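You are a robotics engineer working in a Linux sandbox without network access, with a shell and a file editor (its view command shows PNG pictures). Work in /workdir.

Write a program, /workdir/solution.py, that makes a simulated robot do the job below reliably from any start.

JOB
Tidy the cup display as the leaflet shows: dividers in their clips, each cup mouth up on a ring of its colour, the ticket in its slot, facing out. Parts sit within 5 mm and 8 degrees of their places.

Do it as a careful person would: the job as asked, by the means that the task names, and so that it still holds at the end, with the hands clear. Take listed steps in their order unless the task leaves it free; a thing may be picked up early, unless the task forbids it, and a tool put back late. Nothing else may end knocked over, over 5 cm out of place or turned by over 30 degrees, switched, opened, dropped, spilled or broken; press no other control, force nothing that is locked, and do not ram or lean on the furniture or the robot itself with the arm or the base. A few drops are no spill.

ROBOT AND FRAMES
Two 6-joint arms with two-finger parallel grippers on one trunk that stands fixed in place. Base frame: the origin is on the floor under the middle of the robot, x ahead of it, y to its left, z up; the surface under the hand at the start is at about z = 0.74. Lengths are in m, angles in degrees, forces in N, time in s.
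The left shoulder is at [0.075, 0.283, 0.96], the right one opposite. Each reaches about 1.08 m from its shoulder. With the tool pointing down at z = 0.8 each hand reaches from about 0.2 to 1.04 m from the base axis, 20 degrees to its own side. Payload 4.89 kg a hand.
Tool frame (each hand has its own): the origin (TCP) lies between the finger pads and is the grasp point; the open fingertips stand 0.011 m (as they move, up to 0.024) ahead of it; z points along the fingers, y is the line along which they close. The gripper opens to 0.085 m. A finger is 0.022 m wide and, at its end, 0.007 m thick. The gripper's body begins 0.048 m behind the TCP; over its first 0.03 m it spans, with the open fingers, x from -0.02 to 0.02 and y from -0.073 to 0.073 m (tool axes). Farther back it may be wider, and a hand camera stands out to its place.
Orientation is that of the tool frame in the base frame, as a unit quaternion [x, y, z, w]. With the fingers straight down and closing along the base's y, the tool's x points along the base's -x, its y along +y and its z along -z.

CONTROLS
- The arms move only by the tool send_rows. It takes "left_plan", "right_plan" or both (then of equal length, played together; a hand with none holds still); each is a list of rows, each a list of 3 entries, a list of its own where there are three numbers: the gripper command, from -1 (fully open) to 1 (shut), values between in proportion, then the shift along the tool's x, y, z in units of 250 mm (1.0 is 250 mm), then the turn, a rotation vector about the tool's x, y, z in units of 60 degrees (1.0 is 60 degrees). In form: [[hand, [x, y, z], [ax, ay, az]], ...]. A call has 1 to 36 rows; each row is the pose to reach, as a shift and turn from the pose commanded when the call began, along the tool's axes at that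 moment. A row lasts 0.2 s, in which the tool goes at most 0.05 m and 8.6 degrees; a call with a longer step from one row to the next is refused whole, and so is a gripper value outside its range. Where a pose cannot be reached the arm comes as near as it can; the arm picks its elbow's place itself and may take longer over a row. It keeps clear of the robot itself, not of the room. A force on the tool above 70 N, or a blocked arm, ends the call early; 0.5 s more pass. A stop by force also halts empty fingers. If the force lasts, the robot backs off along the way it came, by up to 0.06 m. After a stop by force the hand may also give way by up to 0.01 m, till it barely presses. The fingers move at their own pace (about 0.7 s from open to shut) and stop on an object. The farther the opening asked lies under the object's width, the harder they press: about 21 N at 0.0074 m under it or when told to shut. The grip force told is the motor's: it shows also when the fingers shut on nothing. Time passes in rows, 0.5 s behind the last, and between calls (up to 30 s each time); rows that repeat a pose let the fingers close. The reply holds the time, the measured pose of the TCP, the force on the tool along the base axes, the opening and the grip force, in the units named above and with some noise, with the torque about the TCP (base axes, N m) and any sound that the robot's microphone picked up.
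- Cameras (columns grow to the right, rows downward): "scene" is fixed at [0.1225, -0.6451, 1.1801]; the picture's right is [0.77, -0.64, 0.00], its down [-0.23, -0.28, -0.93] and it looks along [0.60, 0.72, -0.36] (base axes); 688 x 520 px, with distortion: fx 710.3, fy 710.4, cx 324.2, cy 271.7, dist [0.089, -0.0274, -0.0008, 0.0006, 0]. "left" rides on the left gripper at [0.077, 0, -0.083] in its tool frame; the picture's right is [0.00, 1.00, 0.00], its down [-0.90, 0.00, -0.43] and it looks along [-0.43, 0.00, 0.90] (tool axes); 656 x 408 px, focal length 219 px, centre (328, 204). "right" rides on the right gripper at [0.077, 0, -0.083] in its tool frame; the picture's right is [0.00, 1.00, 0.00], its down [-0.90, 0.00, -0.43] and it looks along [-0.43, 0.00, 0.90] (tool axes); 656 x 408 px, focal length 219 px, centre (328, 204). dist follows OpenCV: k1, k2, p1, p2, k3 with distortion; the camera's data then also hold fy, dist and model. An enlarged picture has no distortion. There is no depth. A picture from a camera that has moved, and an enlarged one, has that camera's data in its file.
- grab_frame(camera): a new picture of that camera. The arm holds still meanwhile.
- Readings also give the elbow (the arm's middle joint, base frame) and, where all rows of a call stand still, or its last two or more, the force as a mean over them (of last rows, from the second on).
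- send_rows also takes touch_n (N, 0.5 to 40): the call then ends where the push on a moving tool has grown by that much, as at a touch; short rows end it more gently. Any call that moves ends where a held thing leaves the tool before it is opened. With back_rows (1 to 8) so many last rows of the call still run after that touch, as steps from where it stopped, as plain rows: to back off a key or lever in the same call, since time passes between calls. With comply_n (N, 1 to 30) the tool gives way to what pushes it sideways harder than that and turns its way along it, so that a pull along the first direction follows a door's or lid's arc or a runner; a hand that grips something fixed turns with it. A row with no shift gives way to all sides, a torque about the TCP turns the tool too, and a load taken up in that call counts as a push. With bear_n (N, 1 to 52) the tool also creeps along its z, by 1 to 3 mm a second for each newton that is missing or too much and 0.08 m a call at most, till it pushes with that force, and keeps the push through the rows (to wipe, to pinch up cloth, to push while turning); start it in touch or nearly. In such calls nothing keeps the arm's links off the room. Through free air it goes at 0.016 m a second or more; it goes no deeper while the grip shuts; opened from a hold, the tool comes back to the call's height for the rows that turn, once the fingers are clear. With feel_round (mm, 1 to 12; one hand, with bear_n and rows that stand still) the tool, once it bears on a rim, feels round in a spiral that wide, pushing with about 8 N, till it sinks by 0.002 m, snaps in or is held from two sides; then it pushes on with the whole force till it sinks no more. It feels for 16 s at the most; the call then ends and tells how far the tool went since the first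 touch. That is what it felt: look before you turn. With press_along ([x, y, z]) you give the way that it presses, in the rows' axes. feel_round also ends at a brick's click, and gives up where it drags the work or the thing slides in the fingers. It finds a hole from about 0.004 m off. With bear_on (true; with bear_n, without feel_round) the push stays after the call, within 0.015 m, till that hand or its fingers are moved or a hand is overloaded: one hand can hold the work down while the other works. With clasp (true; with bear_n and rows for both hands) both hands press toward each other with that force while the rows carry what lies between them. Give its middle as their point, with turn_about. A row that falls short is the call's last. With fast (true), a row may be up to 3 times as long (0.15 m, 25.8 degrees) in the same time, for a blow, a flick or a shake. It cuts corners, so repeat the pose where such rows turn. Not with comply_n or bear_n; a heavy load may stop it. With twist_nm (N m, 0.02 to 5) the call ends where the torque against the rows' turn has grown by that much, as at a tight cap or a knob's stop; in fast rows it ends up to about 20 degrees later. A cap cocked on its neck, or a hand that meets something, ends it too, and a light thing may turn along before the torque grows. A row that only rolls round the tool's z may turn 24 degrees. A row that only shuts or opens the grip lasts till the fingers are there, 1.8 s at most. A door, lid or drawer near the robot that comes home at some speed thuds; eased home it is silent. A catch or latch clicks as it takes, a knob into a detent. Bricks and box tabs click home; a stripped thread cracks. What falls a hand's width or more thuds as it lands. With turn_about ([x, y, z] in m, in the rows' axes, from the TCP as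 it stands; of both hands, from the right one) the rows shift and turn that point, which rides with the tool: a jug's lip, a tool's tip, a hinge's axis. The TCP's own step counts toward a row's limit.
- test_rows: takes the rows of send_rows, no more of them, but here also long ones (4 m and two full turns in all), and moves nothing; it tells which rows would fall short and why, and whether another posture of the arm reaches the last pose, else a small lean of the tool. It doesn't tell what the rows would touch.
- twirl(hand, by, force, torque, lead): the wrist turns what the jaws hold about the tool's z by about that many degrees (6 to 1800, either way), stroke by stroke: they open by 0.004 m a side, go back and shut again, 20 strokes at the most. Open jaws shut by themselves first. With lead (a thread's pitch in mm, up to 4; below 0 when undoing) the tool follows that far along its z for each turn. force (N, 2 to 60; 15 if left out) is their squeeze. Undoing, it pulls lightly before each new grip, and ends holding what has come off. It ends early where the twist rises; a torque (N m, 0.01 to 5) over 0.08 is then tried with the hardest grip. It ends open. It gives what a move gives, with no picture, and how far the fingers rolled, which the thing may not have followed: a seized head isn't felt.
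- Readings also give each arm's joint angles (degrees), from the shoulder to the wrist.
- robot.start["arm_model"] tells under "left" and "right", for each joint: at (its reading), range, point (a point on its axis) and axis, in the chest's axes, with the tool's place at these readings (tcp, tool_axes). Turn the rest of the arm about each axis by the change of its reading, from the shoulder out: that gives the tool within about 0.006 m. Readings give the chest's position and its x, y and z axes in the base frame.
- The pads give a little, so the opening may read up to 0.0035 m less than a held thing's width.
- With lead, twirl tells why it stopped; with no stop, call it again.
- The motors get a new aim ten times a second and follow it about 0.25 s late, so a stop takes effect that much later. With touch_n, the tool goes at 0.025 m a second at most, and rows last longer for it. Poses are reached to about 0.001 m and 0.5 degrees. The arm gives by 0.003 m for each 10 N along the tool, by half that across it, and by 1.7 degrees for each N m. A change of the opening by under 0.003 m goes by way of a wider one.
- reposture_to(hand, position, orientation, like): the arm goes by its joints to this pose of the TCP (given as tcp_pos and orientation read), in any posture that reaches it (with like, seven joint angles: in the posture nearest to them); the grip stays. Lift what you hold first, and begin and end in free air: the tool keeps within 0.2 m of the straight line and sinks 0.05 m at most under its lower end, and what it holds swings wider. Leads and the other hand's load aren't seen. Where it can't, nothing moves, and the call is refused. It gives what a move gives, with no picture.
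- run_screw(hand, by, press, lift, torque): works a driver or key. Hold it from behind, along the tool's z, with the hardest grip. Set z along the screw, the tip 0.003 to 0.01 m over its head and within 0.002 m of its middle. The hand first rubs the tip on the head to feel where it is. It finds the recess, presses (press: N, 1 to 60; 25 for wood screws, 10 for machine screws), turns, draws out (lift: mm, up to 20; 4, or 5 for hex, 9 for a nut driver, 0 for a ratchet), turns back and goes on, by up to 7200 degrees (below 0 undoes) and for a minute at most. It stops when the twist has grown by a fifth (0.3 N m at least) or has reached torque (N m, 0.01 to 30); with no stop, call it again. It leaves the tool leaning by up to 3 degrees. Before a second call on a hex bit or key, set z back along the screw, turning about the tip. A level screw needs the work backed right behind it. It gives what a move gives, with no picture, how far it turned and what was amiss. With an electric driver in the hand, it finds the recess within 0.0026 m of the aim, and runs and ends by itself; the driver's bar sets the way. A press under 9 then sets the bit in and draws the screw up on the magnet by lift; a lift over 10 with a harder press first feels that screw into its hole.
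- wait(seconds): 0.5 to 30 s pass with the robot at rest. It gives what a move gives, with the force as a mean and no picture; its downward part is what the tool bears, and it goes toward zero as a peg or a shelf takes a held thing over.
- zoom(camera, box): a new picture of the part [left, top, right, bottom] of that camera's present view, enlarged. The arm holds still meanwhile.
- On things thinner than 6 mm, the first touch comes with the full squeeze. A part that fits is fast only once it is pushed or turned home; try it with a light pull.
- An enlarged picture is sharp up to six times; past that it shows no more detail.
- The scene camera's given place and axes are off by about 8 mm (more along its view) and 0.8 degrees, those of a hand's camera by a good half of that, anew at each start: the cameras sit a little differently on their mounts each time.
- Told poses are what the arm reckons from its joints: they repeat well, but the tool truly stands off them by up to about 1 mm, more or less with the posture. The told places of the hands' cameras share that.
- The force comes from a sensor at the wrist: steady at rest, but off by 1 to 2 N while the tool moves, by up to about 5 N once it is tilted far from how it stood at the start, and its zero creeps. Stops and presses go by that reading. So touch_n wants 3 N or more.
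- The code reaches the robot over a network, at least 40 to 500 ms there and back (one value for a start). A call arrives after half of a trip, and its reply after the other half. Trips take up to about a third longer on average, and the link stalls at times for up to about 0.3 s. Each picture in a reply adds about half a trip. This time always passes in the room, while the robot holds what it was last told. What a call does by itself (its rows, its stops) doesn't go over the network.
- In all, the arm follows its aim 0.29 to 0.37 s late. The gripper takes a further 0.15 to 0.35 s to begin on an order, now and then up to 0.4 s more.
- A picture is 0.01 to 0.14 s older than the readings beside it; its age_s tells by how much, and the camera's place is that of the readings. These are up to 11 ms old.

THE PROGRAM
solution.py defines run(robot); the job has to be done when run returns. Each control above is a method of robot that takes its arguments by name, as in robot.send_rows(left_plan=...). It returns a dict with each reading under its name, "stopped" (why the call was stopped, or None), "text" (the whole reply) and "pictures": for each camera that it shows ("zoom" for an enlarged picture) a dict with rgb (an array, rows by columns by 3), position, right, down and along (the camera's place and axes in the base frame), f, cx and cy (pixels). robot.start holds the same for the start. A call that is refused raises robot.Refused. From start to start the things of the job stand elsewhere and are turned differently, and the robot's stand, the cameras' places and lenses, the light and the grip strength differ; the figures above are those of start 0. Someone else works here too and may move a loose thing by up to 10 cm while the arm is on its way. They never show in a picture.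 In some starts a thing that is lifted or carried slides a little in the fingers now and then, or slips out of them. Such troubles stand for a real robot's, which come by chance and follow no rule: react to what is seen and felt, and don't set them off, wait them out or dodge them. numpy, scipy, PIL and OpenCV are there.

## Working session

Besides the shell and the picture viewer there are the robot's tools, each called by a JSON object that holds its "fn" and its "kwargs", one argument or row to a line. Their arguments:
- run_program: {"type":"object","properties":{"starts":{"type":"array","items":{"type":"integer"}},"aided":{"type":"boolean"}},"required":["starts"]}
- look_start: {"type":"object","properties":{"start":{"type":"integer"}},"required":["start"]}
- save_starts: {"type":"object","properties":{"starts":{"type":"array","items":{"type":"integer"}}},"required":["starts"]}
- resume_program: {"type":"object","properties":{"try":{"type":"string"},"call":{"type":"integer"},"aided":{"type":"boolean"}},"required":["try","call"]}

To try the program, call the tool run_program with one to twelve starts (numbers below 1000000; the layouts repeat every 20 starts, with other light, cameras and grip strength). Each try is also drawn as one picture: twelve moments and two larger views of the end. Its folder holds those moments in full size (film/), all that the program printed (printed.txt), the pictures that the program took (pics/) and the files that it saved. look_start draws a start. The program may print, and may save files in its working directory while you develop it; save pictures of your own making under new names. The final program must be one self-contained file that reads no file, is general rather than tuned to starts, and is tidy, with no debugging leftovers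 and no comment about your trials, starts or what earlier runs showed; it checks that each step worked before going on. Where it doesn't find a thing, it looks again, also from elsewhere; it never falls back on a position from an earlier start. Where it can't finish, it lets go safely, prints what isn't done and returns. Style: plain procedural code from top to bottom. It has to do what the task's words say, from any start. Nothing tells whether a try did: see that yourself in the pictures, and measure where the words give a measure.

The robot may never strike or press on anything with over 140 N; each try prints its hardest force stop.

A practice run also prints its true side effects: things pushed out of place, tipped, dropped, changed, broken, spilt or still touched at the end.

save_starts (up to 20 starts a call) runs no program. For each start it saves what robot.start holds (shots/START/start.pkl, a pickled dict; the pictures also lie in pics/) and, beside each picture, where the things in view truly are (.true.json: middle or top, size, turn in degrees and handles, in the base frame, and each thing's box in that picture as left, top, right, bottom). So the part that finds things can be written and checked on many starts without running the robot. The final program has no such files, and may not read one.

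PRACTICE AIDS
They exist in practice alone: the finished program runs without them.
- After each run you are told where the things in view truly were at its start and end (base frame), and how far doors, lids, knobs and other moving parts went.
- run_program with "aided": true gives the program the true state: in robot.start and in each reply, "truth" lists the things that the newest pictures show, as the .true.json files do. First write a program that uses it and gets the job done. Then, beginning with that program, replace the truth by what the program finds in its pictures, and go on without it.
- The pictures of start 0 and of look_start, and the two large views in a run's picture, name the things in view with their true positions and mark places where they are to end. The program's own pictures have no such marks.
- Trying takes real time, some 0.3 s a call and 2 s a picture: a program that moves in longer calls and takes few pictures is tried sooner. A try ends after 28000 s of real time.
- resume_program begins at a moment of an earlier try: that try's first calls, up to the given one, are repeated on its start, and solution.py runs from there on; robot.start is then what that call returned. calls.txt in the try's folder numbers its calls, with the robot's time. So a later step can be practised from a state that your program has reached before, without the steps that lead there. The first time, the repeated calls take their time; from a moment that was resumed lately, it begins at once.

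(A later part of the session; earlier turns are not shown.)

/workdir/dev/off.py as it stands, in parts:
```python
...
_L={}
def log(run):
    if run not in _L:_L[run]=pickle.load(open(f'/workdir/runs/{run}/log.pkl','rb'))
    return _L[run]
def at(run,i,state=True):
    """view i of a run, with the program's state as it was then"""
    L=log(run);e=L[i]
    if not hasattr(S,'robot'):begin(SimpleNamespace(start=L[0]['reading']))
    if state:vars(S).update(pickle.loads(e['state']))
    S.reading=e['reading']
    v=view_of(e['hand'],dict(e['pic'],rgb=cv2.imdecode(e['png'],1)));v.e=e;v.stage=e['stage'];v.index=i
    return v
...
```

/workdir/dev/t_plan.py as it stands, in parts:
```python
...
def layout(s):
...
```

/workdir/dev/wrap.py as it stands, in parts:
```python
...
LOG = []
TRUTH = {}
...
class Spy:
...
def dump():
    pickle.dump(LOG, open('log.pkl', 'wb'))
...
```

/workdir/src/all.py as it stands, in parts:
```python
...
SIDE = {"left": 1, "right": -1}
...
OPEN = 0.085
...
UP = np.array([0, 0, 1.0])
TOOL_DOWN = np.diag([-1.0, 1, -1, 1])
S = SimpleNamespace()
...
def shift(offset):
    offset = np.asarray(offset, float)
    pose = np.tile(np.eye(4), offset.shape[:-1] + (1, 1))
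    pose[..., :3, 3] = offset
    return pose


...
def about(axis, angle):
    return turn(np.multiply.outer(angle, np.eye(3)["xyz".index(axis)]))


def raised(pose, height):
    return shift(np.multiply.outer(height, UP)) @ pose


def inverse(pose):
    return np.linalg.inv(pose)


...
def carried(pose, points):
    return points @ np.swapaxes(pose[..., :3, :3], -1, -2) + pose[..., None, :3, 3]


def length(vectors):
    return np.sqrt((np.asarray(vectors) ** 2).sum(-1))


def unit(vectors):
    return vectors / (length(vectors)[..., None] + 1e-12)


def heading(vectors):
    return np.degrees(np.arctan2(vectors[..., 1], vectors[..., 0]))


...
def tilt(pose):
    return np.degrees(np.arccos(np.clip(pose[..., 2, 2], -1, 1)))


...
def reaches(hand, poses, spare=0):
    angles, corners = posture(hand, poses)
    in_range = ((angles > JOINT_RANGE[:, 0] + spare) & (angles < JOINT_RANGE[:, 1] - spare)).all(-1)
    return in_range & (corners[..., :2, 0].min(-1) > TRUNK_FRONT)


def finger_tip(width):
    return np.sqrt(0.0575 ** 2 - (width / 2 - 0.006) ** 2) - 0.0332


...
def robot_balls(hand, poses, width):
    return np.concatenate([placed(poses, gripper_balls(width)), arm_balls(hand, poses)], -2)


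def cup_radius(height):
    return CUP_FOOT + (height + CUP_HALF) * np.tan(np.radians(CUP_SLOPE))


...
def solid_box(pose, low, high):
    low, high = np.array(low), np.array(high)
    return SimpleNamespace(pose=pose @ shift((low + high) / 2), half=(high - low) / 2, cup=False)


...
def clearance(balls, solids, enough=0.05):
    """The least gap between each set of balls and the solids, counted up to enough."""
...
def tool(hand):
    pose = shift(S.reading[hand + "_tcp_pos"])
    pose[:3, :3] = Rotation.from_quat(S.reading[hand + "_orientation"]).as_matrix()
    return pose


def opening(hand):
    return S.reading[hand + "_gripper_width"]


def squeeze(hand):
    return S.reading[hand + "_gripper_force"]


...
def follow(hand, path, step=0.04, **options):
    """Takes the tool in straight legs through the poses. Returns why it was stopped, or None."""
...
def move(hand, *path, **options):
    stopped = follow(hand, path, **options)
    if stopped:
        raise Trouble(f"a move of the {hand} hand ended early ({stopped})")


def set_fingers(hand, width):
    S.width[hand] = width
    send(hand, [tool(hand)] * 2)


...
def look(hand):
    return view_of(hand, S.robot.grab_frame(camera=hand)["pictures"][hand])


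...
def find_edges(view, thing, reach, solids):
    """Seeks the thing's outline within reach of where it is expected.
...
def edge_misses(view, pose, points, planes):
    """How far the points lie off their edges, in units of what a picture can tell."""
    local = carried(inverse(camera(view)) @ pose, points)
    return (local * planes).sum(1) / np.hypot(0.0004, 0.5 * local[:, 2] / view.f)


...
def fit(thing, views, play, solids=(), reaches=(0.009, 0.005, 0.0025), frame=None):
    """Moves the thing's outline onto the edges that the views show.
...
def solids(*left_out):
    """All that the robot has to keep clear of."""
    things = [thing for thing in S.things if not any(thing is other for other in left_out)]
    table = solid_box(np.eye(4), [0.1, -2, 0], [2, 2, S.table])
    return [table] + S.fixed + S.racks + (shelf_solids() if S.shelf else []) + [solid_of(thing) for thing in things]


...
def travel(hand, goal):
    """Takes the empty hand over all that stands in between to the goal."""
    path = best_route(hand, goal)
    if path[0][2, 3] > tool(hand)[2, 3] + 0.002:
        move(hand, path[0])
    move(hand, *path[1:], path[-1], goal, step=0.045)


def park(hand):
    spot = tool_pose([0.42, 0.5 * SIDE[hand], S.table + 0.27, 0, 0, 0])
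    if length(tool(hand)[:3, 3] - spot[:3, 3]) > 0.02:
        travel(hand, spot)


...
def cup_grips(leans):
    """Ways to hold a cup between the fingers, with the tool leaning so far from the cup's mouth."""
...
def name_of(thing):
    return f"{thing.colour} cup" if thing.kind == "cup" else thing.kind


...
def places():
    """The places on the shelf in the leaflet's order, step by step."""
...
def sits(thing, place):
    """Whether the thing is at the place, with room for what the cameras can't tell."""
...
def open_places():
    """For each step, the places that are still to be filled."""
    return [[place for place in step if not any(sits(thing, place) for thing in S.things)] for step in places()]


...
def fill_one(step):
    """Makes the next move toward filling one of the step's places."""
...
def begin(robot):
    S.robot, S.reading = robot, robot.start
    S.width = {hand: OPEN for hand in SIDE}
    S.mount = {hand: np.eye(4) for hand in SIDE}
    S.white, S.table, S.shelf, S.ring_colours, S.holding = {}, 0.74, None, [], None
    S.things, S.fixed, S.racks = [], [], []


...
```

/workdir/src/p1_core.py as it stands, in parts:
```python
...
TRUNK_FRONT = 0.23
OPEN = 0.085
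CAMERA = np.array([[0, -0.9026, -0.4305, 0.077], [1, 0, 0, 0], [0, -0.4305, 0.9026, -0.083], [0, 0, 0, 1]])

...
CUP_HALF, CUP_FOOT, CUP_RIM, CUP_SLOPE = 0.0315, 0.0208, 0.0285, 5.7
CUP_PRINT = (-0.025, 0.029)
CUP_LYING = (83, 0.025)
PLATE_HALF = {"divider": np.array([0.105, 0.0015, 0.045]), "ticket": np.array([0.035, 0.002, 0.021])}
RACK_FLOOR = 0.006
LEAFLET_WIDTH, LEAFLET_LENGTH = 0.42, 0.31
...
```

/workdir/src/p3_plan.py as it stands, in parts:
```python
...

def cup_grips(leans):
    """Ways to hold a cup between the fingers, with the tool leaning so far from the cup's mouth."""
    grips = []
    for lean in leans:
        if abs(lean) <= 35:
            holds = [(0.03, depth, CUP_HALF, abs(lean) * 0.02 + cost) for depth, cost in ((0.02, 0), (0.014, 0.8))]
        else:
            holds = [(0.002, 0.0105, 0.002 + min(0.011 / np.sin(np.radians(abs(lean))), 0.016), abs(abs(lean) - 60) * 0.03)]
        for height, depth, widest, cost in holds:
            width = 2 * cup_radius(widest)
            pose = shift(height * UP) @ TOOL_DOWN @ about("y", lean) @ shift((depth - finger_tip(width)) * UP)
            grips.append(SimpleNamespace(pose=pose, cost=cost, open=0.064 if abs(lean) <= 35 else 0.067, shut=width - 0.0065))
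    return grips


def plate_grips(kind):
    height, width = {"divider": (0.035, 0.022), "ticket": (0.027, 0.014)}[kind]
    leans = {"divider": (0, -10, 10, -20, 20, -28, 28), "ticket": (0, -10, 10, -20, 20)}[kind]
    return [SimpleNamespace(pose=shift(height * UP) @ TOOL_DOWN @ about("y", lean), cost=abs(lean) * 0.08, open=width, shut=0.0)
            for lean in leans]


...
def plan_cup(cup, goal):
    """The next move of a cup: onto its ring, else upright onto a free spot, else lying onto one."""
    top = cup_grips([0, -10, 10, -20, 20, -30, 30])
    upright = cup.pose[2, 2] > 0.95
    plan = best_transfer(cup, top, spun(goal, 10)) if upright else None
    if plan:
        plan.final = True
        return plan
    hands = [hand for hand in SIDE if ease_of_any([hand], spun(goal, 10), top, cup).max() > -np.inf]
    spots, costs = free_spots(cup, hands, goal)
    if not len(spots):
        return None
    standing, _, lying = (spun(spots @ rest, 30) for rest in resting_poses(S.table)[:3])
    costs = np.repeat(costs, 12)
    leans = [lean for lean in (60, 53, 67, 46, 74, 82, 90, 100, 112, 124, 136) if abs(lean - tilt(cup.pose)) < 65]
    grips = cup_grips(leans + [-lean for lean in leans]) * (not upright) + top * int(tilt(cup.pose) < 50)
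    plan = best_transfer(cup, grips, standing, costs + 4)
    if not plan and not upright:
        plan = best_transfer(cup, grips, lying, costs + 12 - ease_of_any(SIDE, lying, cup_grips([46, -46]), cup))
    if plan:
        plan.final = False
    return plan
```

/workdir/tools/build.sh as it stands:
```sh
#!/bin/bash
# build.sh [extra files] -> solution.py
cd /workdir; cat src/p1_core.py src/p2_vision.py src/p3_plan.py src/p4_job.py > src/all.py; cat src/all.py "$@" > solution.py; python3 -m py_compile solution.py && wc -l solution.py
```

{"fn": "run_program", "kwargs": {
  "starts": [1,3],
  "aided": true
}}

```text
start 1: the program ran to its end; ended at 296 s after 127 calls; force stops 0; side effects: none; picture: runs/011_start1/film.png
truly, at the start (base frame, m): cup display shelf middle [0.686, -0.078, 0.766], turned -96.0 degrees; shelf divider middle [0.665, -0.35, 0.791], turned 0.0 degrees; shelf divider middle [0.665, -0.395, 0.791], turned 0.0 degrees; cup price ticket middle [0.645, -0.44, 0.767], turned -180.0 degrees; blue paper cup middle [0.466, 0.107, 0.765], turned -60.0 degrees; orange paper cup middle [0.442, 0.201, 0.771], turned 103.0 degrees; green paper cup middle [0.661, 0.125, 0.771], turned 85.0 degrees; blue paper cup middle [0.567, 0.235, 0.765], turned -153.0 degrees; orange paper cup middle [0.746, 0.132, 0.765], turned 14.0 degrees; green paper cup middle [0.772, 0.265, 0.765], turned -136.0 degrees; green paper cup middle [0.504, -0.277, 0.765], turned -88.0 degrees; blue paper cup middle [0.456, -0.053, 0.771], turned -135.0 degrees; orange paper cup middle [0.749, -0.282, 0.765], turned 43.0 degrees; name plate middle [0.555, -0.61, 0.764], turned -90.0 degrees; top rail middle [0.645, -0.64, 0.758], turned -90.0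 degrees
truly, at the end (base frame, m): cup display shelf middle [0.686, -0.078, 0.766], turned -96.0 degrees; shelf divider middle [0.665, -0.35, 0.791], turned 0.0 degrees; shelf divider middle [0.665, -0.395, 0.791], turned 0.0 degrees; cup price ticket middle [0.645, -0.44, 0.767], turned -180.0 degrees; blue paper cup middle [0.466, 0.107, 0.765], turned -60.0 degrees; orange paper cup middle [0.438, 0.2, 0.771], turned 112.0 degrees; green paper cup middle [0.661, 0.125, 0.771], turned 85.0 degrees; blue paper cup middle [0.567, 0.235, 0.765], turned -153.0 degrees; orange paper cup middle [0.746, 0.132, 0.765], turned 14.0 degrees; green paper cup middle [0.772, 0.265, 0.765], turned -136.0 degrees; green paper cup middle [0.504, -0.277, 0.765], turned -88.0 degrees; blue paper cup middle [0.455, -0.054, 0.771], turned -135.0 degrees; orange paper cup middle [0.749, -0.282, 0.765], turned 43.0 degrees; name plate middle [0.555, -0.61, 0.764], turned -90.0 degrees; square pole middle [0.555, -0.73, 0.788], turned -90.0 degrees; top rail middle [0.645, -0.64, 0.758], turned -90.0 degrees
left ramp.6 51.7/5.9L(6.2s) 50.2/2.4L(6.5s) 48.6/0.2L(6.4s) 49.0/2.6(6.3s) 46.0/15.8(7.7s) 50.9/4.7L(6.7s) 51.7/1.6L(7.1s)
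left ramp.6w 51.7/1.0L(5.4s) 49.8/1.8(5.7s) 52.4/8.0L(5.9s) 49.0/2.2(5.6s) 49.8/1.9(6.1s) 50.5/3.4L(6.7s) 50.9/3.4L(6.0s)
left ramp1.2 50.5/1.6(3.3s) 44.8/12.4(4.1s) 49.0/2.7(3.2s) 50.9/3.6L(4.0s) 51.3/5.8L(4.7s) 50.2/0.1(4.2s) 49.8/2.4L(3.7s)
left ramp1.2w 49.0/2.6(3.3s) 50.2/1.6L(4.6s) 50.5/2.4L(3.3s) 51.3/4.6L(3.8s) 49.8/1.6(3.1s) 49.8/1.9(2.7s) 50.2/1.1L(3.6s)
left d52 52.4/1.7(1.5s) 53.2/2.7L(2.2s) 52.4/1.5(1.5s) 52.8/2.0L(2.0s) 52.4/1.3(1.7s) 52.8/1.3L(2.4s) 53.2/1.6L(2.3s)
left d51 50.2/2.6(1.5s) 52.1/1.6L(2.3s) 51.7/1.2(1.7s) 52.1/1.9L(2.1s) 51.7/1.2(1.5s) 52.1/1.4L(2.2s) 51.7/1.4(1.5s)
left d50 50.9/1.6L(2.2s) 50.9/1.3L(2.1s) 50.5/1.8(1.5s) 50.9/1.5L(2.1s) 50.5/2.3(1.6s) 50.9/1.4L(2.3s) 53.2/6.7L(2.2s)
left d49 50.2/1.2L(2.2s) 50.2/2.0L(2.1s) 49.0/2.5(1.3s) 47.9/2.5(1.5s) 50.2/2.3L(2.2s) 50.2/1.5L(2.3s) 50.2/1.9L(2.4s)

start 3: the program ran to its end; ended at 338 s after 127 calls; force stops 0; side effects: rows orange broken; rows green broken; picture: runs/011_start3/film.png
truly, at the start (base frame, m): cup display shelf middle [0.609, -0.034, 0.766], turned -87.0 degrees; shelf divider middle [0.665, -0.3, 0.791], turned 0.0 degrees; shelf divider middle [0.665, -0.345, 0.791], turned 0.0 degrees; cup price ticket middle [0.645, -0.39, 0.767], turned -180.0 degrees; blue paper cup middle [0.512, 0.151, 0.765], turned -87.0 degrees; orange paper cup middle [0.496, 0.389, 0.771], turned 15.0 degrees; green paper cup middle [0.642, 0.16, 0.771], turned -52.0 degrees; blue paper cup middle [0.614, 0.297, 0.765], turned -129.0 degrees; orange paper cup middle [0.735, 0.16, 0.765], turned 2.0 degrees; green paper cup middle [0.829, 0.275, 0.765], turned -100.0 degrees; green paper cup middle [0.552, -0.231, 0.765], turned -112.0 degrees; blue paper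 cup middle [0.657, -0.22, 0.771], turned -20.0 degrees; orange paper cup middle [0.753, -0.221, 0.765], turned 93.0 degrees; figure cassette middle [0.74, -0.59, 0.796], turned -90.0 degrees; name plate middle [0.555, -0.56, 0.764], turned -90.0 degrees; top rail middle [0.645, -0.59, 0.758], turned -90.0 degrees
truly, at the end (base frame, m): cup display shelf middle [0.609, -0.034, 0.766], turned -87.0 degrees; shelf divider middle [0.665, -0.3, 0.791], turned 0.0 degrees; shelf divider middle [0.665, -0.345, 0.791], turned 0.0 degrees; cup price ticket middle [0.645, -0.39, 0.767], turned -180.0 degrees; blue paper cup middle [0.512, 0.151, 0.765], turned -87.0 degrees; orange paper cup middle [0.494, 0.387, 0.771], turned 22.0 degrees; green paper cup middle [0.642, 0.16, 0.771], turned -46.0 degrees; blue paper cup middle [0.614, 0.297, 0.765], turned -129.0 degrees; orange paper cup middle [0.735, 0.16, 0.765], turned 2.0 degrees; green paper cup middle [0.829, 0.275, 0.765], turned -100.0 degrees; green paper cup middle [0.552, -0.231, 0.765], turned -112.0 degrees; blue paper cup middle [0.657, -0.22, 0.771], turned -20.0 degrees; orange paper cup middle [0.753, -0.221, 0.765], turned 93.0 degrees; name plate middle [0.555, -0.56, 0.764], turned -90.0 degrees; square pole middle [0.555, -0.68, 0.788], turned -90.0 degrees; cup display leaflet middle [0.914, -0.016, 0.873], turned -89.0 degrees
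left ramp.6 50.4/2.7L(6.6s) 49.1/1.8(5.6s) 50.1/1.3(6.6s) 49.7/0.9LCRACK(6.0s) 49.7/1.8(6.0s) 49.7/1.2(10.6s) 49.7/1.6L(7.2s)
left ramp.6w 48.4/3.0(6.8s) 49.1/1.3(6.3s) 48.4/2.0(5.9s) 48.4/1.4(6.6s) 48.4/2.2(6.9s) 49.1/1.3(7.0s) 50.8/8.0L(7.3s)
left ramp1.2 48.8/1.8(4.5s) 52.0/8.6L(3.3s) 47.6/1.3(3.2s) 48.8/0.1L(3.7s) 49.7/1.9L(4.0s) 48.4/1.7(3.6s) 49.7/1.0L(4.6s)
left ramp1.2w 50.8/4.4L(3.8s) 47.6/2.0(3.4s) 49.1/0.9L(4.0s) 49.7/1.5L(4.1s) 50.1/2.2L(4.0s) 50.8/7.4L(3.8s) 49.1/1.5L(4.1s)
left d52 52.4/1.5L(2.4s) 51.2/2.0(1.8s) 52.4/1.7(1.9s) 52.8/1.4L(2.3s) 51.6/2.1(2.0s) 52.4/1.6L(2.4s) 52.8/1.2L(2.5s)
left d51 51.2/2.1(1.8s) 51.6/1.7L(2.6s) 52.0/1.6L(2.5s) 51.2/0.8(1.8s) 51.6/0.7(1.8s) 50.8/1.5(1.9s) 50.4/2.0(2.1s)
left d50 48.8/3.1(2.0s) 48.8/2.0(2.0s) 48.4/2.2(1.9s) 48.8/2.4(2.2s) 48.8/2.9(1.8s) 50.4/2.4(1.9s) 51.2/1.3L(2.5s)
left d49 49.7/1.5(1.9s) 49.7/1.8L(2.4s) 48.0/1.3(2.0s) 49.1/1.8(2.0s) 47.2/3.2(2.1s) 47.6/2.3(1.9s) 50.1/0.9LCRACK(2.6s)
```

```bash
cd /workdir; cat > dev/run_grip2.py <<'EOF'
def rows_to(hand, widths, wiggle=0):
    rows = [[float(1 - 2 * w / OPEN), [0, 0, wiggle / 0.25], [0, 0, 0]] for i, w in enumerate(widths)]
    t0 = S.reading['time']
    S.reading = S.robot.send_rows(**{hand + "_plan": rows}); S.width[hand] = widths[-1]
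    return state(hand)
def state(hand):
    tx = S.reading['text']
    return f"{opening(hand)*1000:.1f}/{squeeze(hand):.1f}" + ('L' if 'left the tool' in tx else '') + ('CRACK' if 'crack' in tx else '')
def run(robot):
    try:
        begin(Spy(robot))
        S.fixed = [solid_box(np.eye(4), [0.2, -2, 0], [2, 2, S.table + 0.07])]
        ts = {tuple(t['centre']): t for t in TRUTH['last'] if 'paper cup' in t['name'] and t['tilt'] < 5}
        cups = sorted(ts, key=lambda c: -c[1])
        hand = 'left'; park('right')
        # side grasps on the leftmost cup
        c = cups[0]; S.width[hand] = 0.067
        for lean, unders in ((60, (0.003, 0.0045, 0.0055, 0.0065)),):
            grip = cup_grips([-lean])[0]
            opts = shift([c[0], c[1], 0.7718]) @ about('z', np.arange(0, 360, 15)) @ grip.pose
            ok = reaches(hand, opts, 8) & reaches(hand, raised(opts, 0.1), 8)
            others = [solid_box(shift(t['centre']), [-.04] * 3, [.04] * 3) for t in TRUTH['last'] if 'paper cup' in t['name'] and tuple(t['centre']) != c]
            pick = opts[(clearance(robot_balls(hand, opts, 0.067), others) + ok).argmax()]
            travel(hand, raised(pick, 0.08)); move(hand, pick, step=0.02)
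            for u in unders:
                out = []
                for k in range(10):
                    out.append(rows_to(hand, [grip.shut + 0.0065 - u] * 2))
                    if k == 0: look(hand)
                    rows_to(hand, [0.064] * 2)
                print('side', u, round(grip.shut + 0.0065 - u, 4), ' '.join(out))
            move(hand, raised(pick, 0.15))
        # burst on the second
        c = cups[1]; grip = cup_grips([0])[0]; S.width[hand] = 0.064
        pick = shift([c[0], c[1], 0.7718]) @ grip.pose
        travel(hand, raised(pick, 0.08)); move(hand, pick, step=0.02)
        for k in range(5):
            rows_to(hand, [0.085] * 2)
            out = [rows_to(hand, [0.051], 0.0006 * (-1) ** k)]
            S.stage = f'burst{k}'
            for i in range(12):
                r = S.robot.grab_frame(camera=hand); LOG.append(dict(png=cv2.imencode('.png', r['pictures'][hand]['rgb'][130:300, 240:420])[1], stage=S.stage, text=r['text'], time=r.get('time'), age=r['pictures'][hand].get('age_s')))
            for i in range(3):
                S.reading = S.robot.wait(seconds=0.5); out.append(state(hand))
            print('burst', ' '.join(out))
        S.stage = ''
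        rows_to(hand, [0.064] * 2); move(hand, raised(pick, 0.08))
        # pinch on the same cup
        look(hand); c = min((t['centre'] for t in TRUTH['last'] if 'paper cup' in t['name']), key=lambda p: length(np.array(p) - c))
        S.width[hand] = 0.016
        pick = shift([c[0], c[1] + cup_radius(0.022) - 0.0008, 0.7718 + 0.022]) @ about('x', -5.7) @ TOOL_DOWN @ shift((0.006 - finger_tip(0.002)) * UP)
        move(hand, raised(pick, 0.05)); set_fingers(hand, 0.016); move(hand, pick, touch_n=5)
        for k in range(4):
            out = [rows_to(hand, [0.0] * 2)]
            follow(hand, [raised(pick, 0.04)], step=0.02); out.append(state(hand)); look(hand)
            out.append(str([(t['centre'], t['tilt']) for t in TRUTH['last'] if 'paper cup' in t['name'] and length(np.array(t['centre']) - c) < 0.06]))
            follow(hand, [pick], step=0.01); out.append(state(hand)); out.append(rows_to(hand, [0.016] * 2))
            print('pinch', c, ' '.join(out))
        move(hand, raised(pick, 0.1))
    except Exception:
        traceback.print_exc()
    dump()
EOF
tools/build.sh dev/wrap.py dev/run_grip2.py
```

```text
1502 solution.py
```

{"fn": "run_program", "kwargs": {
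  "starts": [1,3],
  "aided": true
}}

```text
start 1: the program ran to its end; ended at 234 s after 202 calls; force stops 0; side effects: none; picture: runs/012_start1/film.png
truly, at the start (base frame, m): cup display shelf middle [0.686, -0.078, 0.766], turned -96.0 degrees; shelf divider middle [0.665, -0.35, 0.791], turned 0.0 degrees; shelf divider middle [0.665, -0.395, 0.791], turned 0.0 degrees; cup price ticket middle [0.645, -0.44, 0.767], turned -180.0 degrees; blue paper cup middle [0.466, 0.107, 0.765], turned -60.0 degrees; orange paper cup middle [0.442, 0.201, 0.771], turned 103.0 degrees; green paper cup middle [0.661, 0.125, 0.771], turned 85.0 degrees; blue paper cup middle [0.567, 0.235, 0.765], turned -153.0 degrees; orange paper cup middle [0.746, 0.132, 0.765], turned 14.0 degrees; green paper cup middle [0.772, 0.265, 0.765], turned -136.0 degrees; green paper cup middle [0.504, -0.277, 0.765], turned -88.0 degrees; blue paper cup middle [0.456, -0.053, 0.771], turned -135.0 degrees; orange paper cup middle [0.749, -0.282, 0.765], turned 43.0 degrees; name plate middle [0.555, -0.61, 0.764], turned -90.0 degrees; top rail middle [0.645, -0.64, 0.758], turned -90.0 degrees
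truly, at the end (base frame, m): cup display shelf middle [0.686, -0.078, 0.766], turned -96.0 degrees; shelf divider middle [0.665, -0.35, 0.791], turned 0.0 degrees; shelf divider middle [0.665, -0.395, 0.791], turned 0.0 degrees; cup price ticket middle [0.645, -0.44, 0.767], turned -180.0 degrees; blue paper cup middle [0.466, 0.107, 0.765], turned -60.0 degrees; orange paper cup middle [0.441, 0.163, 0.771], turned 57.0 degrees; green paper cup middle [0.66, 0.126, 0.771], turned 89.0 degrees; blue paper cup middle [0.567, 0.235, 0.765], turned -153.0 degrees; orange paper cup middle [0.746, 0.132, 0.765], turned 14.0 degrees; green paper cup middle [0.772, 0.265, 0.765], turned -136.0 degrees; green paper cup middle [0.504, -0.277, 0.765], turned -88.0 degrees; blue paper cup middle [0.456, -0.053, 0.771], turned -135.0 degrees; orange paper cup middle [0.749, -0.282, 0.765], turned 43.0 degrees; name plate middle [0.555, -0.61, 0.764], turned -90.0 degrees; square pole middle [0.555, -0.73, 0.788], turned -90.0 degrees; cup display leaflet middle [0.934, -0.08, 0.873], turned -90.0 degrees
side 0.003 0.0478 48.6/1.7L 48.3/1.5L 48.6/1.9L 48.3/1.8 48.6/2.3L 48.3/1.3 48.3/1.0L 48.3/1.4L 48.3/0.7L 48.3/0.7L
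side 0.0045 0.0463 47.1/1.9L 46.7/1.9 47.1/1.5L 47.5/1.2L 46.7/1.8 47.5/1.0L 47.1/0.8L 46.7/1.4 47.1/0.9L 46.7/1.4
side 0.0055 0.0453 46.4/0.9L 46.4/1.2L 46.0/1.7 46.4/0.9L 46.4/1.2L 45.6/1.3 46.0/1.0L 45.6/1.5 45.6/0.5L 44.8/2.0
side 0.0065 0.0443 44.1/2.0 44.1/1.7 44.8/1.0 44.1/1.7 44.1/2.1 44.1/2.3 44.8/0.1L 44.8/0.1 44.8/0.1 44.8/0.1
burst 52.1/1.7L 52.1/0.8 52.1/0.9 52.1/1.1
burst 50.2/3.1 50.2/2.4 50.2/2.9 50.2/3.1
burst 50.5/2.0 50.5/1.9 50.5/2.1 50.5/1.6
burst 50.2/2.4 50.2/2.3 50.2/2.5 50.2/2.5
burst 50.9/2.0 50.9/1.6 50.9/1.7 50.9/2.2
pinch [0.661, 0.125, 0.771] 4.6/22.8 4.6/22.9 [([0.66, 0.126, 0.811], 1)] 4.6/22.8 16.0/0.0
pinch [0.661, 0.125, 0.771] 4.6/23.0 4.6/22.9 [([0.661, 0.126, 0.81], 1)] 4.6/22.9 16.0/0.0
pinch [0.661, 0.125, 0.771] 4.6/22.9 4.6/22.9 [([0.66, 0.126, 0.81], 1)] 4.6/22.3 16.0/0.0
pinch [0.661, 0.125, 0.771] 4.6/22.4 4.6/23.0 [([0.661, 0.126, 0.811], 1)] 4.6/23.2 16.0/0.0

start 3: the program ran to its end; ended at 305 s after 202 calls; force stops 0; side effects: rows orange broken; picture: runs/012_start3/film.png
truly, at the start (base frame, m): cup display shelf middle [0.609, -0.034, 0.766], turned -87.0 degrees; shelf divider middle [0.665, -0.3, 0.791], turned 0.0 degrees; shelf divider middle [0.665, -0.345, 0.791], turned 0.0 degrees; cup price ticket middle [0.645, -0.39, 0.767], turned -180.0 degrees; blue paper cup middle [0.512, 0.151, 0.765], turned -87.0 degrees; orange paper cup middle [0.496, 0.389, 0.771], turned 15.0 degrees; green paper cup middle [0.642, 0.16, 0.771], turned -52.0 degrees; blue paper cup middle [0.614, 0.297, 0.765], turned -129.0 degrees; orange paper cup middle [0.735, 0.16, 0.765], turned 2.0 degrees; green paper cup middle [0.829, 0.275, 0.765], turned -100.0 degrees; green paper cup middle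 [0.552, -0.231, 0.765], turned -112.0 degrees; blue paper cup middle [0.657, -0.22, 0.771], turned -20.0 degrees; orange paper cup middle [0.753, -0.221, 0.765], turned 93.0 degrees; figure cassette middle [0.74, -0.59, 0.796], turned -90.0 degrees; name plate middle [0.555, -0.56, 0.764], turned -90.0 degrees; top rail middle [0.645, -0.59, 0.758], turned -90.0 degrees
truly, at the end (base frame, m): cup display shelf middle [0.609, -0.034, 0.766], turned -87.0 degrees; shelf divider middle [0.665, -0.3, 0.791], turned 0.0 degrees; shelf divider middle [0.665, -0.345, 0.791], turned 0.0 degrees; cup price ticket middle [0.645, -0.39, 0.767], turned -180.0 degrees; blue paper cup middle [0.512, 0.151, 0.765], turned -87.0 degrees; orange paper cup middle [0.502, 0.303, 0.771], turned 63.0 degrees; green paper cup middle [0.642, 0.161, 0.771], turned -49.0 degrees; blue paper cup middle [0.614, 0.297, 0.765], turned -129.0 degrees; orange paper cup middle [0.735, 0.16, 0.765], turned 2.0 degrees; green paper cup middle [0.829, 0.275, 0.765], turned -100.0 degrees; green paper cup middle [0.552, -0.231, 0.765], turned -112.0 degrees; blue paper cup middle [0.657, -0.22, 0.771], turned -20.0 degrees; orange paper cup middle [0.753, -0.221, 0.765], turned 93.0 degrees; name plate middle [0.555, -0.56, 0.764], turned -90.0 degrees; square pole middle [0.555, -0.68, 0.788], turned -90.0 degrees; cup display leaflet middle [0.914, -0.016, 0.873], turned -89.0 degrees
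side 0.003 0.0478 46.0/3.7 48.4/2.0 46.4/3.3 48.4/1.5L 47.2/1.7 47.6/1.5 46.8/1.7 48.4/1.4 47.6/0.8 48.0/1.4L
side 0.0045 0.0463 45.2/2.0 46.8/1.6 46.8/1.3L 45.6/1.1 46.0/1.2 46.4/1.3 46.8/1.4 46.0/1.4 45.6/1.3 45.6/1.4
side 0.0055 0.0453 46.0/0.9L 44.5/1.2 45.6/1.3 44.9/2.3 46.4/1.3L 45.6/1.6 45.6/0.8 45.2/1.2 45.2/1.4 45.6/1.3
side 0.0065 0.0443 43.2/2.5 44.5/1.3 43.2/2.2 44.9/1.8 45.6/1.6LCRACK 44.5/0.7 44.9/1.0 45.2/1.3L 44.9/0.3L 43.9/0.1L
burst 51.6/2.7 51.6/1.5 51.6/2.3 51.6/2.5
burst 49.1/3.5 49.1/4.0 49.1/3.6 49.1/3.7
burst 51.6/2.4 51.6/2.6 51.6/2.6 51.6/2.3
burst 48.8/4.1 48.8/4.6 48.8/4.0 48.8/4.0
burst 49.1/3.7 49.7/3.6 49.7/3.2 49.7/3.3
pinch [0.642, 0.16, 0.771] 4.8/37.8 4.8/37.9 [([0.643, 0.161, 0.81], 1)] 4.8/37.6 16.0/0.1
pinch [0.642, 0.16, 0.771] 4.8/37.3 4.8/38.1 [([0.642, 0.16, 0.811], 1)] 4.8/37.6 16.0/0.0
pinch [0.642, 0.16, 0.771] 4.8/37.6 4.8/37.6 [([0.642, 0.16, 0.81], 1)] 4.8/37.5 16.0/0.1
pinch [0.642, 0.16, 0.771] 4.8/38.6 4.8/37.9 [([0.642, 0.16, 0.811], 1)] 4.8/37.9 16.0/0.1
```

```bash
cd /workdir/dev; cat > t_slide.py <<'EOF'
from off import *
for run in sys.argv[1:]:
    L=log(run);begin(SimpleNamespace(start=L[0]['reading']));out=[];last=None;n=0
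    for i,e in enumerate(L):
        if 'state' not in e:continue
        st=pickle.loads(e['state']);p=st['holding']
        if p is None:last=None;continue
        if e['hand']!=p.hand or not e['truth']:continue
        S.reading=e['reading'];T=tool(p.hand)
        key={'cup':getattr(p.thing,'colour','')+' paper cup','divider':'shelf divider','ticket':'cup price ticket'}[p.thing.kind]
        ts=[t for t in e['truth'] if t['name']==key]
        if not ts:continue
        t=min(ts,key=lambda t:length(np.array(t['centre'])-T[:3,3]))
        loc=carried(inverse(T),np.array([t['centre']]))[0]*1000
        if last is None:last=inverse(p.hold)[:3,3]*1000;n+=1
        if length(loc-last)>2.2:out.append(f"v{i} {p.thing.kind} lean{tilt(p.grip.pose@TOOL_DOWN):.0f} {np.round(loc-last,1)}")
        last=loc
    print(run,n,'holds;',' | '.join(out));_L=sys.modules['off']._L.clear()
EOF
python3 t_slide.py 010_start0 010_start1 010_start3; cat > t_sq.py <<'EOF'
from off import *
for run,idx in (('010_start0',(43,48,53,58,63,99,121,136)),('010_start1',(79,84,134))):
  for i in idx:
    v=at(run,i);p=S.holding;res=[]
    for s in np.arange(0.84,1.01,0.02):
        t=SimpleNamespace(**vars(p.thing));t.pose=v.tool@np.diag([1,s,1,1])@inverse(p.hold)
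        f=fit(t,[v],[0.0005,0.001,0.0005,0,0,0],reaches=(0.003,0.002),frame=v.tool)
        pts,pl,th=find_edges(v,f,0.0025,());res.append(np.mean(np.minimum(abs(edge_misses(v,f.pose,pts,pl)),3)))
    s=np.arange(0.84,1.01,0.02)[np.argmin(res)]
    t.pose=v.tool@np.diag([1,s,1,1])@inverse(p.hold)
    f=fit(t,[v],[0.004,0.001,0.004,2,10,0],reaches=(0.012,0.008,0.005,0.003),frame=v.tool)
    print(i,opening(p.hand),round(opening(p.hand)/(p.grip.shut+0.0065),3),'best',round(s,2),np.round(res,1),f'seen {f.seen:.2f}/{f.expected}',(f.pose[:3,3]-t.pose[:3,3])*1000,np.degrees(np.arccos(unit(f.pose[:3,2])@unit(t.pose[:3,2]))).round(1))
EOF
python3 t_sq.py
```

```text
010_start0 23 holds; v84 cup lean0 [-0.5 -1.2 11.1]
010_start1 17 holds; v47 divider lean0 [-0.1 -3.5 -1.3] | v60 divider lean0 [0.7 0.1 2.9] | v70 divider lean0 [ 1.  -0.3  5.5] | v81 cup lean10 [-0.5  1.6 -1.5] | v116 cup lean0 [ 1.  -1.2 20.5] | v117 cup lean0 [-210.6  -13.1   48.7] | v134 cup lean60 [-1.9  0.2  1.5] | v208 cup lean10 [-3.2 -0.2 -3.5] | v246 cup lean53 [-2.8  0.7  2.6] | v277 cup lean10 [-2.2 -0.3  0.3]
010_start3 31 holds; v110 cup lean10 [ 8.2 -0.8 -4.6] | v124 cup lean0 [-1.1  0.6 -8.7] | v207 cup lean10 [-1.1  3.  -5.1] | v240 cup lean30 [ 2.  -1.6  1.3]
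43 0.0496 0.916 best 0.88 [0.9 0.9 0.8 0.9 1.1 1.3 1.4 1.5 1.6] seen 0.86/59 [-0.574 -0.47   0.37 ] 0.9
48 0.0496 0.916 best 0.88 [1.1 0.9 0.8 0.9 1.  1.  1.1 1.2 1.4] seen 0.90/49 [ 0.457 -0.008  1.219] 0.8
53 0.0493 0.91 best 0.88 [1.1 1.  0.9 1.  1.2 1.3 1.4 1.6 1.6] seen 0.86/56 [ 0.56  -0.281  0.003] 0.8
58 0.0493 0.91 best 0.86 [1.1 0.9 0.9 1.  1.2 1.4 1.6 1.6 1.7] seen 0.88/57 [-0.321 -0.802  2.584] 0.9
63 0.0496 0.916 best 0.88 [0.8 0.6 0.6 0.7 0.9 1.2 1.4 1.5 1.6] seen 0.96/54 [-0.211  0.284  1.036] 0.6
99 0.0464 0.913 best 0.9 [1.1 0.6 0.3 0.3 0.6 1.1 1.4 1.7 2. ] seen 0.74/19 [ 0.311  0.689 -0.463] 3.4
121 0.0461 0.907 best 0.94 [1.2 1.2 1.4 1.3 1.1 1.1 1.3 1.6 1.9] seen 0.77/22 [ 0.379  0.097 -0.447] 4.6
136 0.0493 0.91 best 0.9 [1.7 1.7 1.6 1.6 1.6 1.7 1.7 1.8 1.9] seen 0.90/21 [-0.53   1.163  1.655] 2.6
79 0.0467 0.862 best 0.84 [0.8 0.9 1.  1.2 1.5 1.6 1.7 1.7 1.8] seen 0.83/53 [-0.459  0.208  0.804] 0.6
84 0.0486 0.897 best 0.88 [1.  0.8 0.8 0.8 1.  1.1 1.2 1.4 1.5] seen 0.86/56 [0.682 0.008 0.114] 0.6
134 0.0456 0.897 best 0.84 [1.2 1.3 1.3 1.4 1.2 1.3 1.3 1.4 1.5] seen 0.95/21 [-6.474 -0.307  7.369] 6.6
```

```bash
cd /workdir; python3 - <<'EOF'
import re
p=open('src/p3_plan.py').read()
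a=p.index('def cup_grips'); b=p.index('def plate_grips')
p=p[:a]+'''def rim_grips():
    """Ways to pinch a cup's wall at the rim, one finger inside. Even the hardest squeeze does no harm there."""
    grips, depth = [], 0.021
    for lean, flip in product((0, -10, 10, -20, 20), (0, 180)):
        sin, cos = np.sin(np.radians(lean)), np.cos(np.radians(lean))
        span = FINGER_WIDTH / 2 * (1 / cos + cos) + depth * abs(sin)
        inward = (span ** 2 / (8 * CUP_RIM) + 0.0024) / 2
        aside = (depth - FINGER_WIDTH / 2 * abs(sin) / cos) * sin / 2
        wall = shift([0, cup_radius(CUP_HALF) - inward, CUP_HALF]) @ about("x", -CUP_SLOPE) @ TOOL_DOWN
        pose = wall @ shift([-aside, 0, 0]) @ about("y", lean) @ shift((depth - finger_tip(0)) * UP) @ about("z", flip)
        grips.append(SimpleNamespace(pose=pose, cost=abs(lean) * 0.1, open=0.02, shut=0.0))
    return grips


def body_grips(leans):
    """Ways to hold a cup gently across its body, with the tool leaning so far from its mouth."""
    grips = []
    for lean in (*leans, *np.negative(leans)):
        width = 2 * cup_radius(0.002 + FINGER_WIDTH / 2 / np.sin(np.radians(abs(lean))))
        pose = shift(0.002 * UP) @ TOOL_DOWN @ about("y", lean) @ shift((0.013 - finger_tip(width)) * UP)
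        grips.append(SimpleNamespace(pose=pose, cost=abs(abs(lean) - 60) * 0.03, open=0.067, shut=width - CUP_GIVE))
    return grips


'''+p[b:]
p=p.replace('top = cup_grips([0, -10, 10, -20, 20, -30, 30])','top = rim_grips()')
p=p.replace("grips = cup_grips(leans + [-lean for lean in leans]) * (not upright) + top * int(tilt(cup.pose) < 50)","grips = top if upright else body_grips(leans)")
p=p.replace("cup_grips([46, -46])","body_grips([46])")
open('src/p3_plan.py','w').write(p)
p=open('src/p1_core.py').read()
p=p.replace("OPEN = 0.085\n","OPEN, FINGER_WIDTH = 0.085, 0.022\n").replace("CUP_LYING = (83, 0.025)\n","CUP_LYING = (83, 0.025)\nCUP_GIVE = 0.0035\n")
open('src/p1_core.py','w').write(p)
EOF
tools/build.sh; cd dev; python3 - <<'EOF'
from off import *
for g in rim_grips()[::2]:
    tip=finger_tip(0.0047)
    pts=np.array([[x,0,tip-z] for x in(-.011,.011) for z in np.linspace(0,0.037,38)])
    P=carried(g.pose,pts);P=P[P[:,2]<CUP_HALF]
    print(tilt(g.pose@TOOL_DOWN).round(1),P[:,0].min().round(4),P[:,0].max().round(4),P[:,2].min().round(4))
EOF
(python3 t_plan.py 0 1 2 3 4 5 6 7 8 9 > /tmp/a.txt &  python3 t_plan.py 10 11 12 13 14 15 16 17 18 19 > /tmp/b.txt; wait); cat /tmp/a.txt /tmp/b.txt
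```

```text
1405 solution.py
5.7 -0.011 0.011 0.0104
11.5 -0.0128 0.0129 0.0088
11.5 -0.0129 0.0128 0.0088
20.8 -0.0145 0.0147 0.0079
20.8 -0.0147 0.0145 0.0079
0 12 dR^0(11,39) dR^0(30,32) gL^6(15,24) bR^6(17,25) oR^6(50,12) gLu60(35,20) gL^6(50,26) bRu60(44,48) bL^6(50,22) oRu60(20,43) oR^6(50,12) gLu60(24,13) gL^6(50,26) bLu53(30,24) bL^6(35,22) oLLIE74(12,50) oRu53(26,48) oL^6(45,12) tR^0(4,3) 4s
1 12 dR^0(11,50) dR^0(30,50) gR^6(17,16) bR^6(50,26) oL^6(50,12) gRu60(45,17) gL^6(50,26) bRu53(50,31) bR^6(50,26) oRu46(15,12) oR^6(14,12) gLu53(18,26) gL^6(50,26) bLu60(14,20) bR^6(50,26) oLLIE67(19,50) oRu53(27,50) oR^6(50,12) tR^0(4,3) 4s
2 12 dR^0(11,50) dR^0(30,35) gR^6(50,16) bR^6(20,25) oR^6(50,12) gLu53(15,26) gL^6(50,26) bLu53(23,19) bL^6(14,27) oLLIE67(16,36) oLu46(11,12) oL^6(37,12) bRLIE100(14,46) bLu60(33,35) bL^6(50,22) oRLIE60(16,39) oLu60(22,36) oL^6(47,27) no way was found to bring a green cup to its place 5s
3 12 dR^0(11,40) dR^0(30,35) gL^6(14,25) bR^6(13,25) oL^6(50,12) gLu53(33,23) gL^6(50,25) bLu60(12,29) bR^6(50,26) oLu60(12,38) oL^6(44,12) gRu67(5,13) gL^6(50,25) bLu60(40,32) bL^6(50,19) oRLIE60(20,41) oLu53(39,50) oL^6(50,12) tR^0(4,3) 4s
4 12 dR^0(11,50) dR^0(30,50) gL^11(36,19) bR^6(20,26) oL^6(50,12) gLu60(29,18) gR^6(50,22) bLLIE67(22,33) bLu60(28,14) bL^6(15,22) oLu67(8,31) oL^6(50,12) bLLIE100(11,50) bLu60(38,22) bR^6(50,25) oRLIE67(17,41) oRu53(35,50) oR^6(50,26) no way was found to bring a green cup to its place 6s
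5 12 dL^0(11,48) dR^0(30,50) gL^6(50,27) bR^6(23,25) oL^6(46,12) gLu60(28,35) gL^6(50,26) bLu53(44,21) bL^6(50,22) oRu53(18,11) oR^6(13,19) gLu60(50,14) gL^6(50,26) oLu67(5,28) oL^6(33,29) no way was found to bring a blue cup to its place 3s
6 12 dR^0(11,36) dR^0(30,50) gL^6(12,25) bL^6(50,16) oR^6(50,12) gLu53(20,22) gL^6(50,26) bRu60(41,38) bR^6(50,26) oRu53(7,50) oL^6(50,12) gRLIE112(8,37) gLu60(50,18) gR^6(50,19) bLLIE67(22,50) bLu60(48,26) bL^6(50,19) oLLIE74(14,40) oLu46(19,21) oL^6(34,12) tR^0(4,3) 4s
7 12 dR^0(11,50) dR^0(23,50) gL^6(48,15) bL^6(18,25) oL^6(46,19) gLu67(11,13) gR^6(41,25) bLu60(21,39) bL^6(50,24) oLu46(19,36) oL^6(50,27) gLu60(28,19) gL^6(50,22) bLu53(6,21) bL^6(45,23) oRLIE60(12,25) oLu53(23,17) oR^6(43,12) tL^0(4,3) 4s
8 12 dL^0(11,50) dR^0(30,50) gR^6(45,16) bR^6(14,26) oR^6(50,12) gLu53(13,9) gL^6(50,26) bLu67(16,32) bL^6(19,22) oLu60(12,18) oR^6(50,12) bLu67(2,22) bL^6(50,22) oLu67(3,32) oL^6(50,22) no way was found to bring a green cup to its place 4s
9 12 dR^0(11,39) dR^0(30,36) gL^6(19,25) bR^6(13,25) oR^6(50,12) gLu53(26,21) gL^6(50,26) bLu60(11,16) bR^6(50,25) oLu67(11,32) oL^6(49,12) gRu67(11,13) gR^6(50,19) bLu53(15,50) bL^6(35,19) oRLIE60(13,50) oLu53(49,50) oL^6(50,12) tR^0(4,3) 4s
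10 12 dR^0(11,47) dR^0(30,32) gL^6(13,25) bR^6(13,25) oL^6(33,12) gRu60(50,17) gR^6(50,19) bLu60(12,40) bL^6(50,19) oLLIE67(19,42) oLu46(17,27) oL^6(31,12) gLu53(17,28) gL^6(50,25) bLu53(8,19) bL^6(29,19) no way was found to bring a orange cup to its place 4s
11 12 dR^0(11,50) dR^0(30,38) gR^6(32,16) bL^6(14,16) oL^6(50,12) gRu60(15,27) gL^6(50,25) bLu60(18,29) bR^6(50,26) oRu53(6,50) oL^6(50,12) gLu53(22,30) gL^6(50,25) bLu60(50,29) bR^6(50,26) oLLIE74(16,40) oLu46(17,26) oL^6(29,12) tR^0(4,3) 4s
12 12 dR^0(11,50) dR^0(30,50) gL^6(50,26) bR^6(31,26) oL^6(50,12) gRu60(50,28) gL^6(50,26) bLu60(50,14) bL^6(50,22) oRu53(12,50) oR^6(50,12) gLu60(27,14) gR^6(38,19) bLu53(34,34) bL^6(38,22) oLLIE74(23,40) oLu46(20,36) oL^6(33,12) tR^0(4,3) 3s
13 12 dR^0(11,50) dR^0(31,50) gL^6(50,15) bL^6(30,26) oL^6(30,25) gRu60(29,16) gL^6(31,15) bLu60(50,26) bL^6(50,24) oRu53(9,12) oR^6(33,12) gLu60(22,23) gL^6(50,15) bLLIE67(19,50) bLu53(50,23) bL^6(50,23) oLu53(8,30) oL^6(49,23) tR^0(4,3) 3s
14 12 dR^0(11,46) dR^0(30,50) gL^6(19,26) bR^6(23,26) oR^6(50,12) gRu60(47,19) gL^6(50,26) bLu60(31,22) bR^6(50,25) oRu53(13,32) oL^6(50,12) gLu60(29,19) gL^6(15,25) bLu53(14,19) bL^6(28,19) oLLIE90(12,50) oLu60(39,32) oL^6(37,12) tR^0(4,3) 3s
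15 12 dR^0(11,50) dR^0(36,50) gL^6(32,15) bL^6(17,25) oL^6(21,25) gLu46(16,15) gL^6(50,15) bLu60(14,14) bL^6(50,26) oLu60(32,15) oL^6(50,25) gRu67(7,13) gL^6(50,15) bLu60(50,36) bL^6(50,23) oRLIE67(25,44) oRu60(39,19) oR^6(35,12) tR^0(4,3) 4s
16 12 dR^0(11,50) dR^0(30,50) gL^6(32,26) bR^6(50,26) oL^6(50,12) gRu60(15,21) gL^6(50,26) bLu67(12,16) bL^6(50,22) oRLIE60(16,35) oRu60(35,50) oL^6(50,12) gLu60(28,10) gL^6(22,26) bLu53(19,23) bL^6(47,19) oLLIE74(16,49) oLu46(13,30) oL^6(36,12) tR^0(4,3) 4s
17 12 dR^0(11,50) dR^0(30,30) gL^6(50,26) bR^6(15,25) oL^6(50,12) gRu60(30,31) gR^6(50,22) bLu60(34,28) bR^6(50,26) oLu60(16,27) oL^6(33,12) gLu60(28,25) gL^6(50,25) bLu60(49,50) bL^6(50,19) oRu53(11,22) oL^6(50,12) tR^0(4,3) 3s
18 12 dR^10(10,50) dR^0(30,50) gL^6(14,25) bR^6(14,25) oL^6(47,12) gRu60(50,21) gR^6(50,22) bLu60(42,37) bR^6(50,26) oLLIE74(18,50) oLu60(36,21) oL^6(50,12) gLu53(36,14) gL^6(50,26) bLu53(46,15) bL^6(50,22) oRLIE74(5,50) oLu60(49,50) oR^6(50,12) tR^0(4,3) 4s
19 12 dR^0(11,49) dR^0(30,50) gR^6(47,16) bR^6(40,25) oL^6(14,19) gRu60(12,19) gR^6(49,22) bLu60(46,22) bL^6(44,19) oLu46(13,30) oL^6(48,12) gLu60(30,23) gL^6(50,25) bLu53(24,19) bL^6(50,22) oRLIE67(23,37) oRu53(30,18) oR^6(49,12) tR^0(4,3) 4s
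```

```bash
cd /workdir/dev; cat > t_dead.py <<'EOF'
from t_plan import *
for s in map(int,sys.argv[1:]):
    layout(s)
    try:
        for i in range(30):
            st=[x for x in open_places() if x]
            if not st:break
            fill_one(st[0])
    except Trouble as e:
        print('==',s,e,'shelf',S.shelf.pose[:3,3],heading(S.shelf.pose[:3,0]).round(),'leaflet',S.fixed[0].pose[:3,3],S.area)
        for t in S.things:
            if t.kind=='cup' and not any(sits(t,p) for x in places() for p in x):
                print(name_of(t),t.pose[:3,3],'mouth',heading(t.pose[:3,2]).round())
                sol=solids(t);names=['table','leaf','wallL','wallR','keepL','keepR']+['rack']*3+['shelf']*4+[name_of(o) for o in S.things if o is not t]
                for hand in SIDE:
                  row=[]
                  for lean in (46,60,74,83,100,112,124,136):
                    best=None
                    for g in body_grips([lean]):
                      for roll in (0,180):
                        P=t.pose@about('z',roll)@g.pose
                        if P[2,2]>0:continue
                        b=robot_balls(hand,raised(P,np.array([0,.015,.035,.06])),g.open)
                        gs=[clearance(b,[x]).min() for x in sol];k=int(np.argmin(gs))
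                        r=bool(reaches(hand,P) and reaches(hand,raised(P,.07)))
                        c=(r,gs[k],names[k])
                        best=c if best is None or c>best else best
                    row.append(f"{lean}:{'' if best[0] else 'x'}{best[1]*1000:.0f}{best[2][:5]}")
                  print('  ',hand,' '.join(row))
EOF
python3 t_dead.py 2 4 5 8 10
```

```text
== 2 no way was found to bring a green cup to its place shelf [0.656 0.02  0.752] -6.0 leaflet [1.033 0.071 0.798] [(0.33, np.float64(0.8260000000000001)), (np.float64(-0.26), np.float64(0.35900000000000004))]
green cup [ 0.562 -0.196  0.765] mouth 166.0
   left 46:1rack 60:1rack 74:1rack 83:1rack 100:0rack 112:0rack 124:x0rack 136:x-0rack
   right 46:1rack 60:1rack 74:1rack 83:1rack 100:0rack 112:0rack 124:0rack 136:-0rack
== 4 no way was found to bring a green cup to its place shelf [ 0.747 -0.018  0.752] 1.0 leaflet [ 1.127 -0.05   0.798] [(np.float64(0.42600000000000005), np.float64(0.92)), (np.float64(-0.31000000000000005), np.float64(0.313))]
green cup [ 0.665 -0.245  0.765] mouth -175.0
   left 46:0rack 60:0rack 74:0rack 83:0rack 100:x1rack 112:x1rack 124:x1rack 136:x1rack
   right 46:0rack 60:0rack 74:0rack 83:0rack 100:1rack 112:1rack 124:1rack 136:1rack
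== 5 no way was found to bring a blue cup to its place shelf [0.645 0.084 0.752] -2.0 leaflet [1.027 0.05  0.798] [(np.float64(0.33), np.float64(0.8200000000000001)), (np.float64(-0.21), np.float64(0.5449999999999999))]
blue cup [0.547 0.26  0.765] mouth 179.0
   left 46:1shelf 60:1shelf 74:-6divid 83:-8divid 100:-8divid 112:-8divid 124:-8divid 136:-8divid
   right 46:1shelf 60:1shelf 74:-6divid 83:-8divid 100:-8divid 112:x-8divid 124:x-8divid 136:x-8divid
== 8 no way was found to bring a green cup to its place shelf [0.656 0.087 0.752] 2.0 leaflet [1.027 0.05  0.798] [(0.33, np.float64(0.8200000000000001)), (np.float64(-0.21), np.float64(0.439))]
green cup [ 0.598 -0.149  0.765] mouth -174.0
   left 46:-4rack 60:-4rack 74:-4rack 83:-3rack 100:-3rack 112:-3rack 124:-3rack 136:x-3rack
   right 46:-4keepR 60:-4rack 74:-4rack 83:-3rack 100:-3rack 112:-3rack 124:-3rack 136:-3rack
== 10 no way was found to bring a orange cup to its place shelf [0.623 0.015 0.752] 2.0 leaflet [1.027 0.    0.798] [(0.33, np.float64(0.8200000000000001)), (np.float64(-0.26), np.float64(0.377))]
orange cup [ 0.743 -0.198  0.765] mouth -12.0
   left 46:x-16leaf 60:x-3rack 74:x-3rack 83:x-2rack 100:-2rack 112:-1rack 124:-3divid 136:-36blue 
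   right 46:-19leaf 60:-3rack 74:-3rack 83:-2rack 100:-2rack 112:-1rack 124:-1rack 136:-1rack
```

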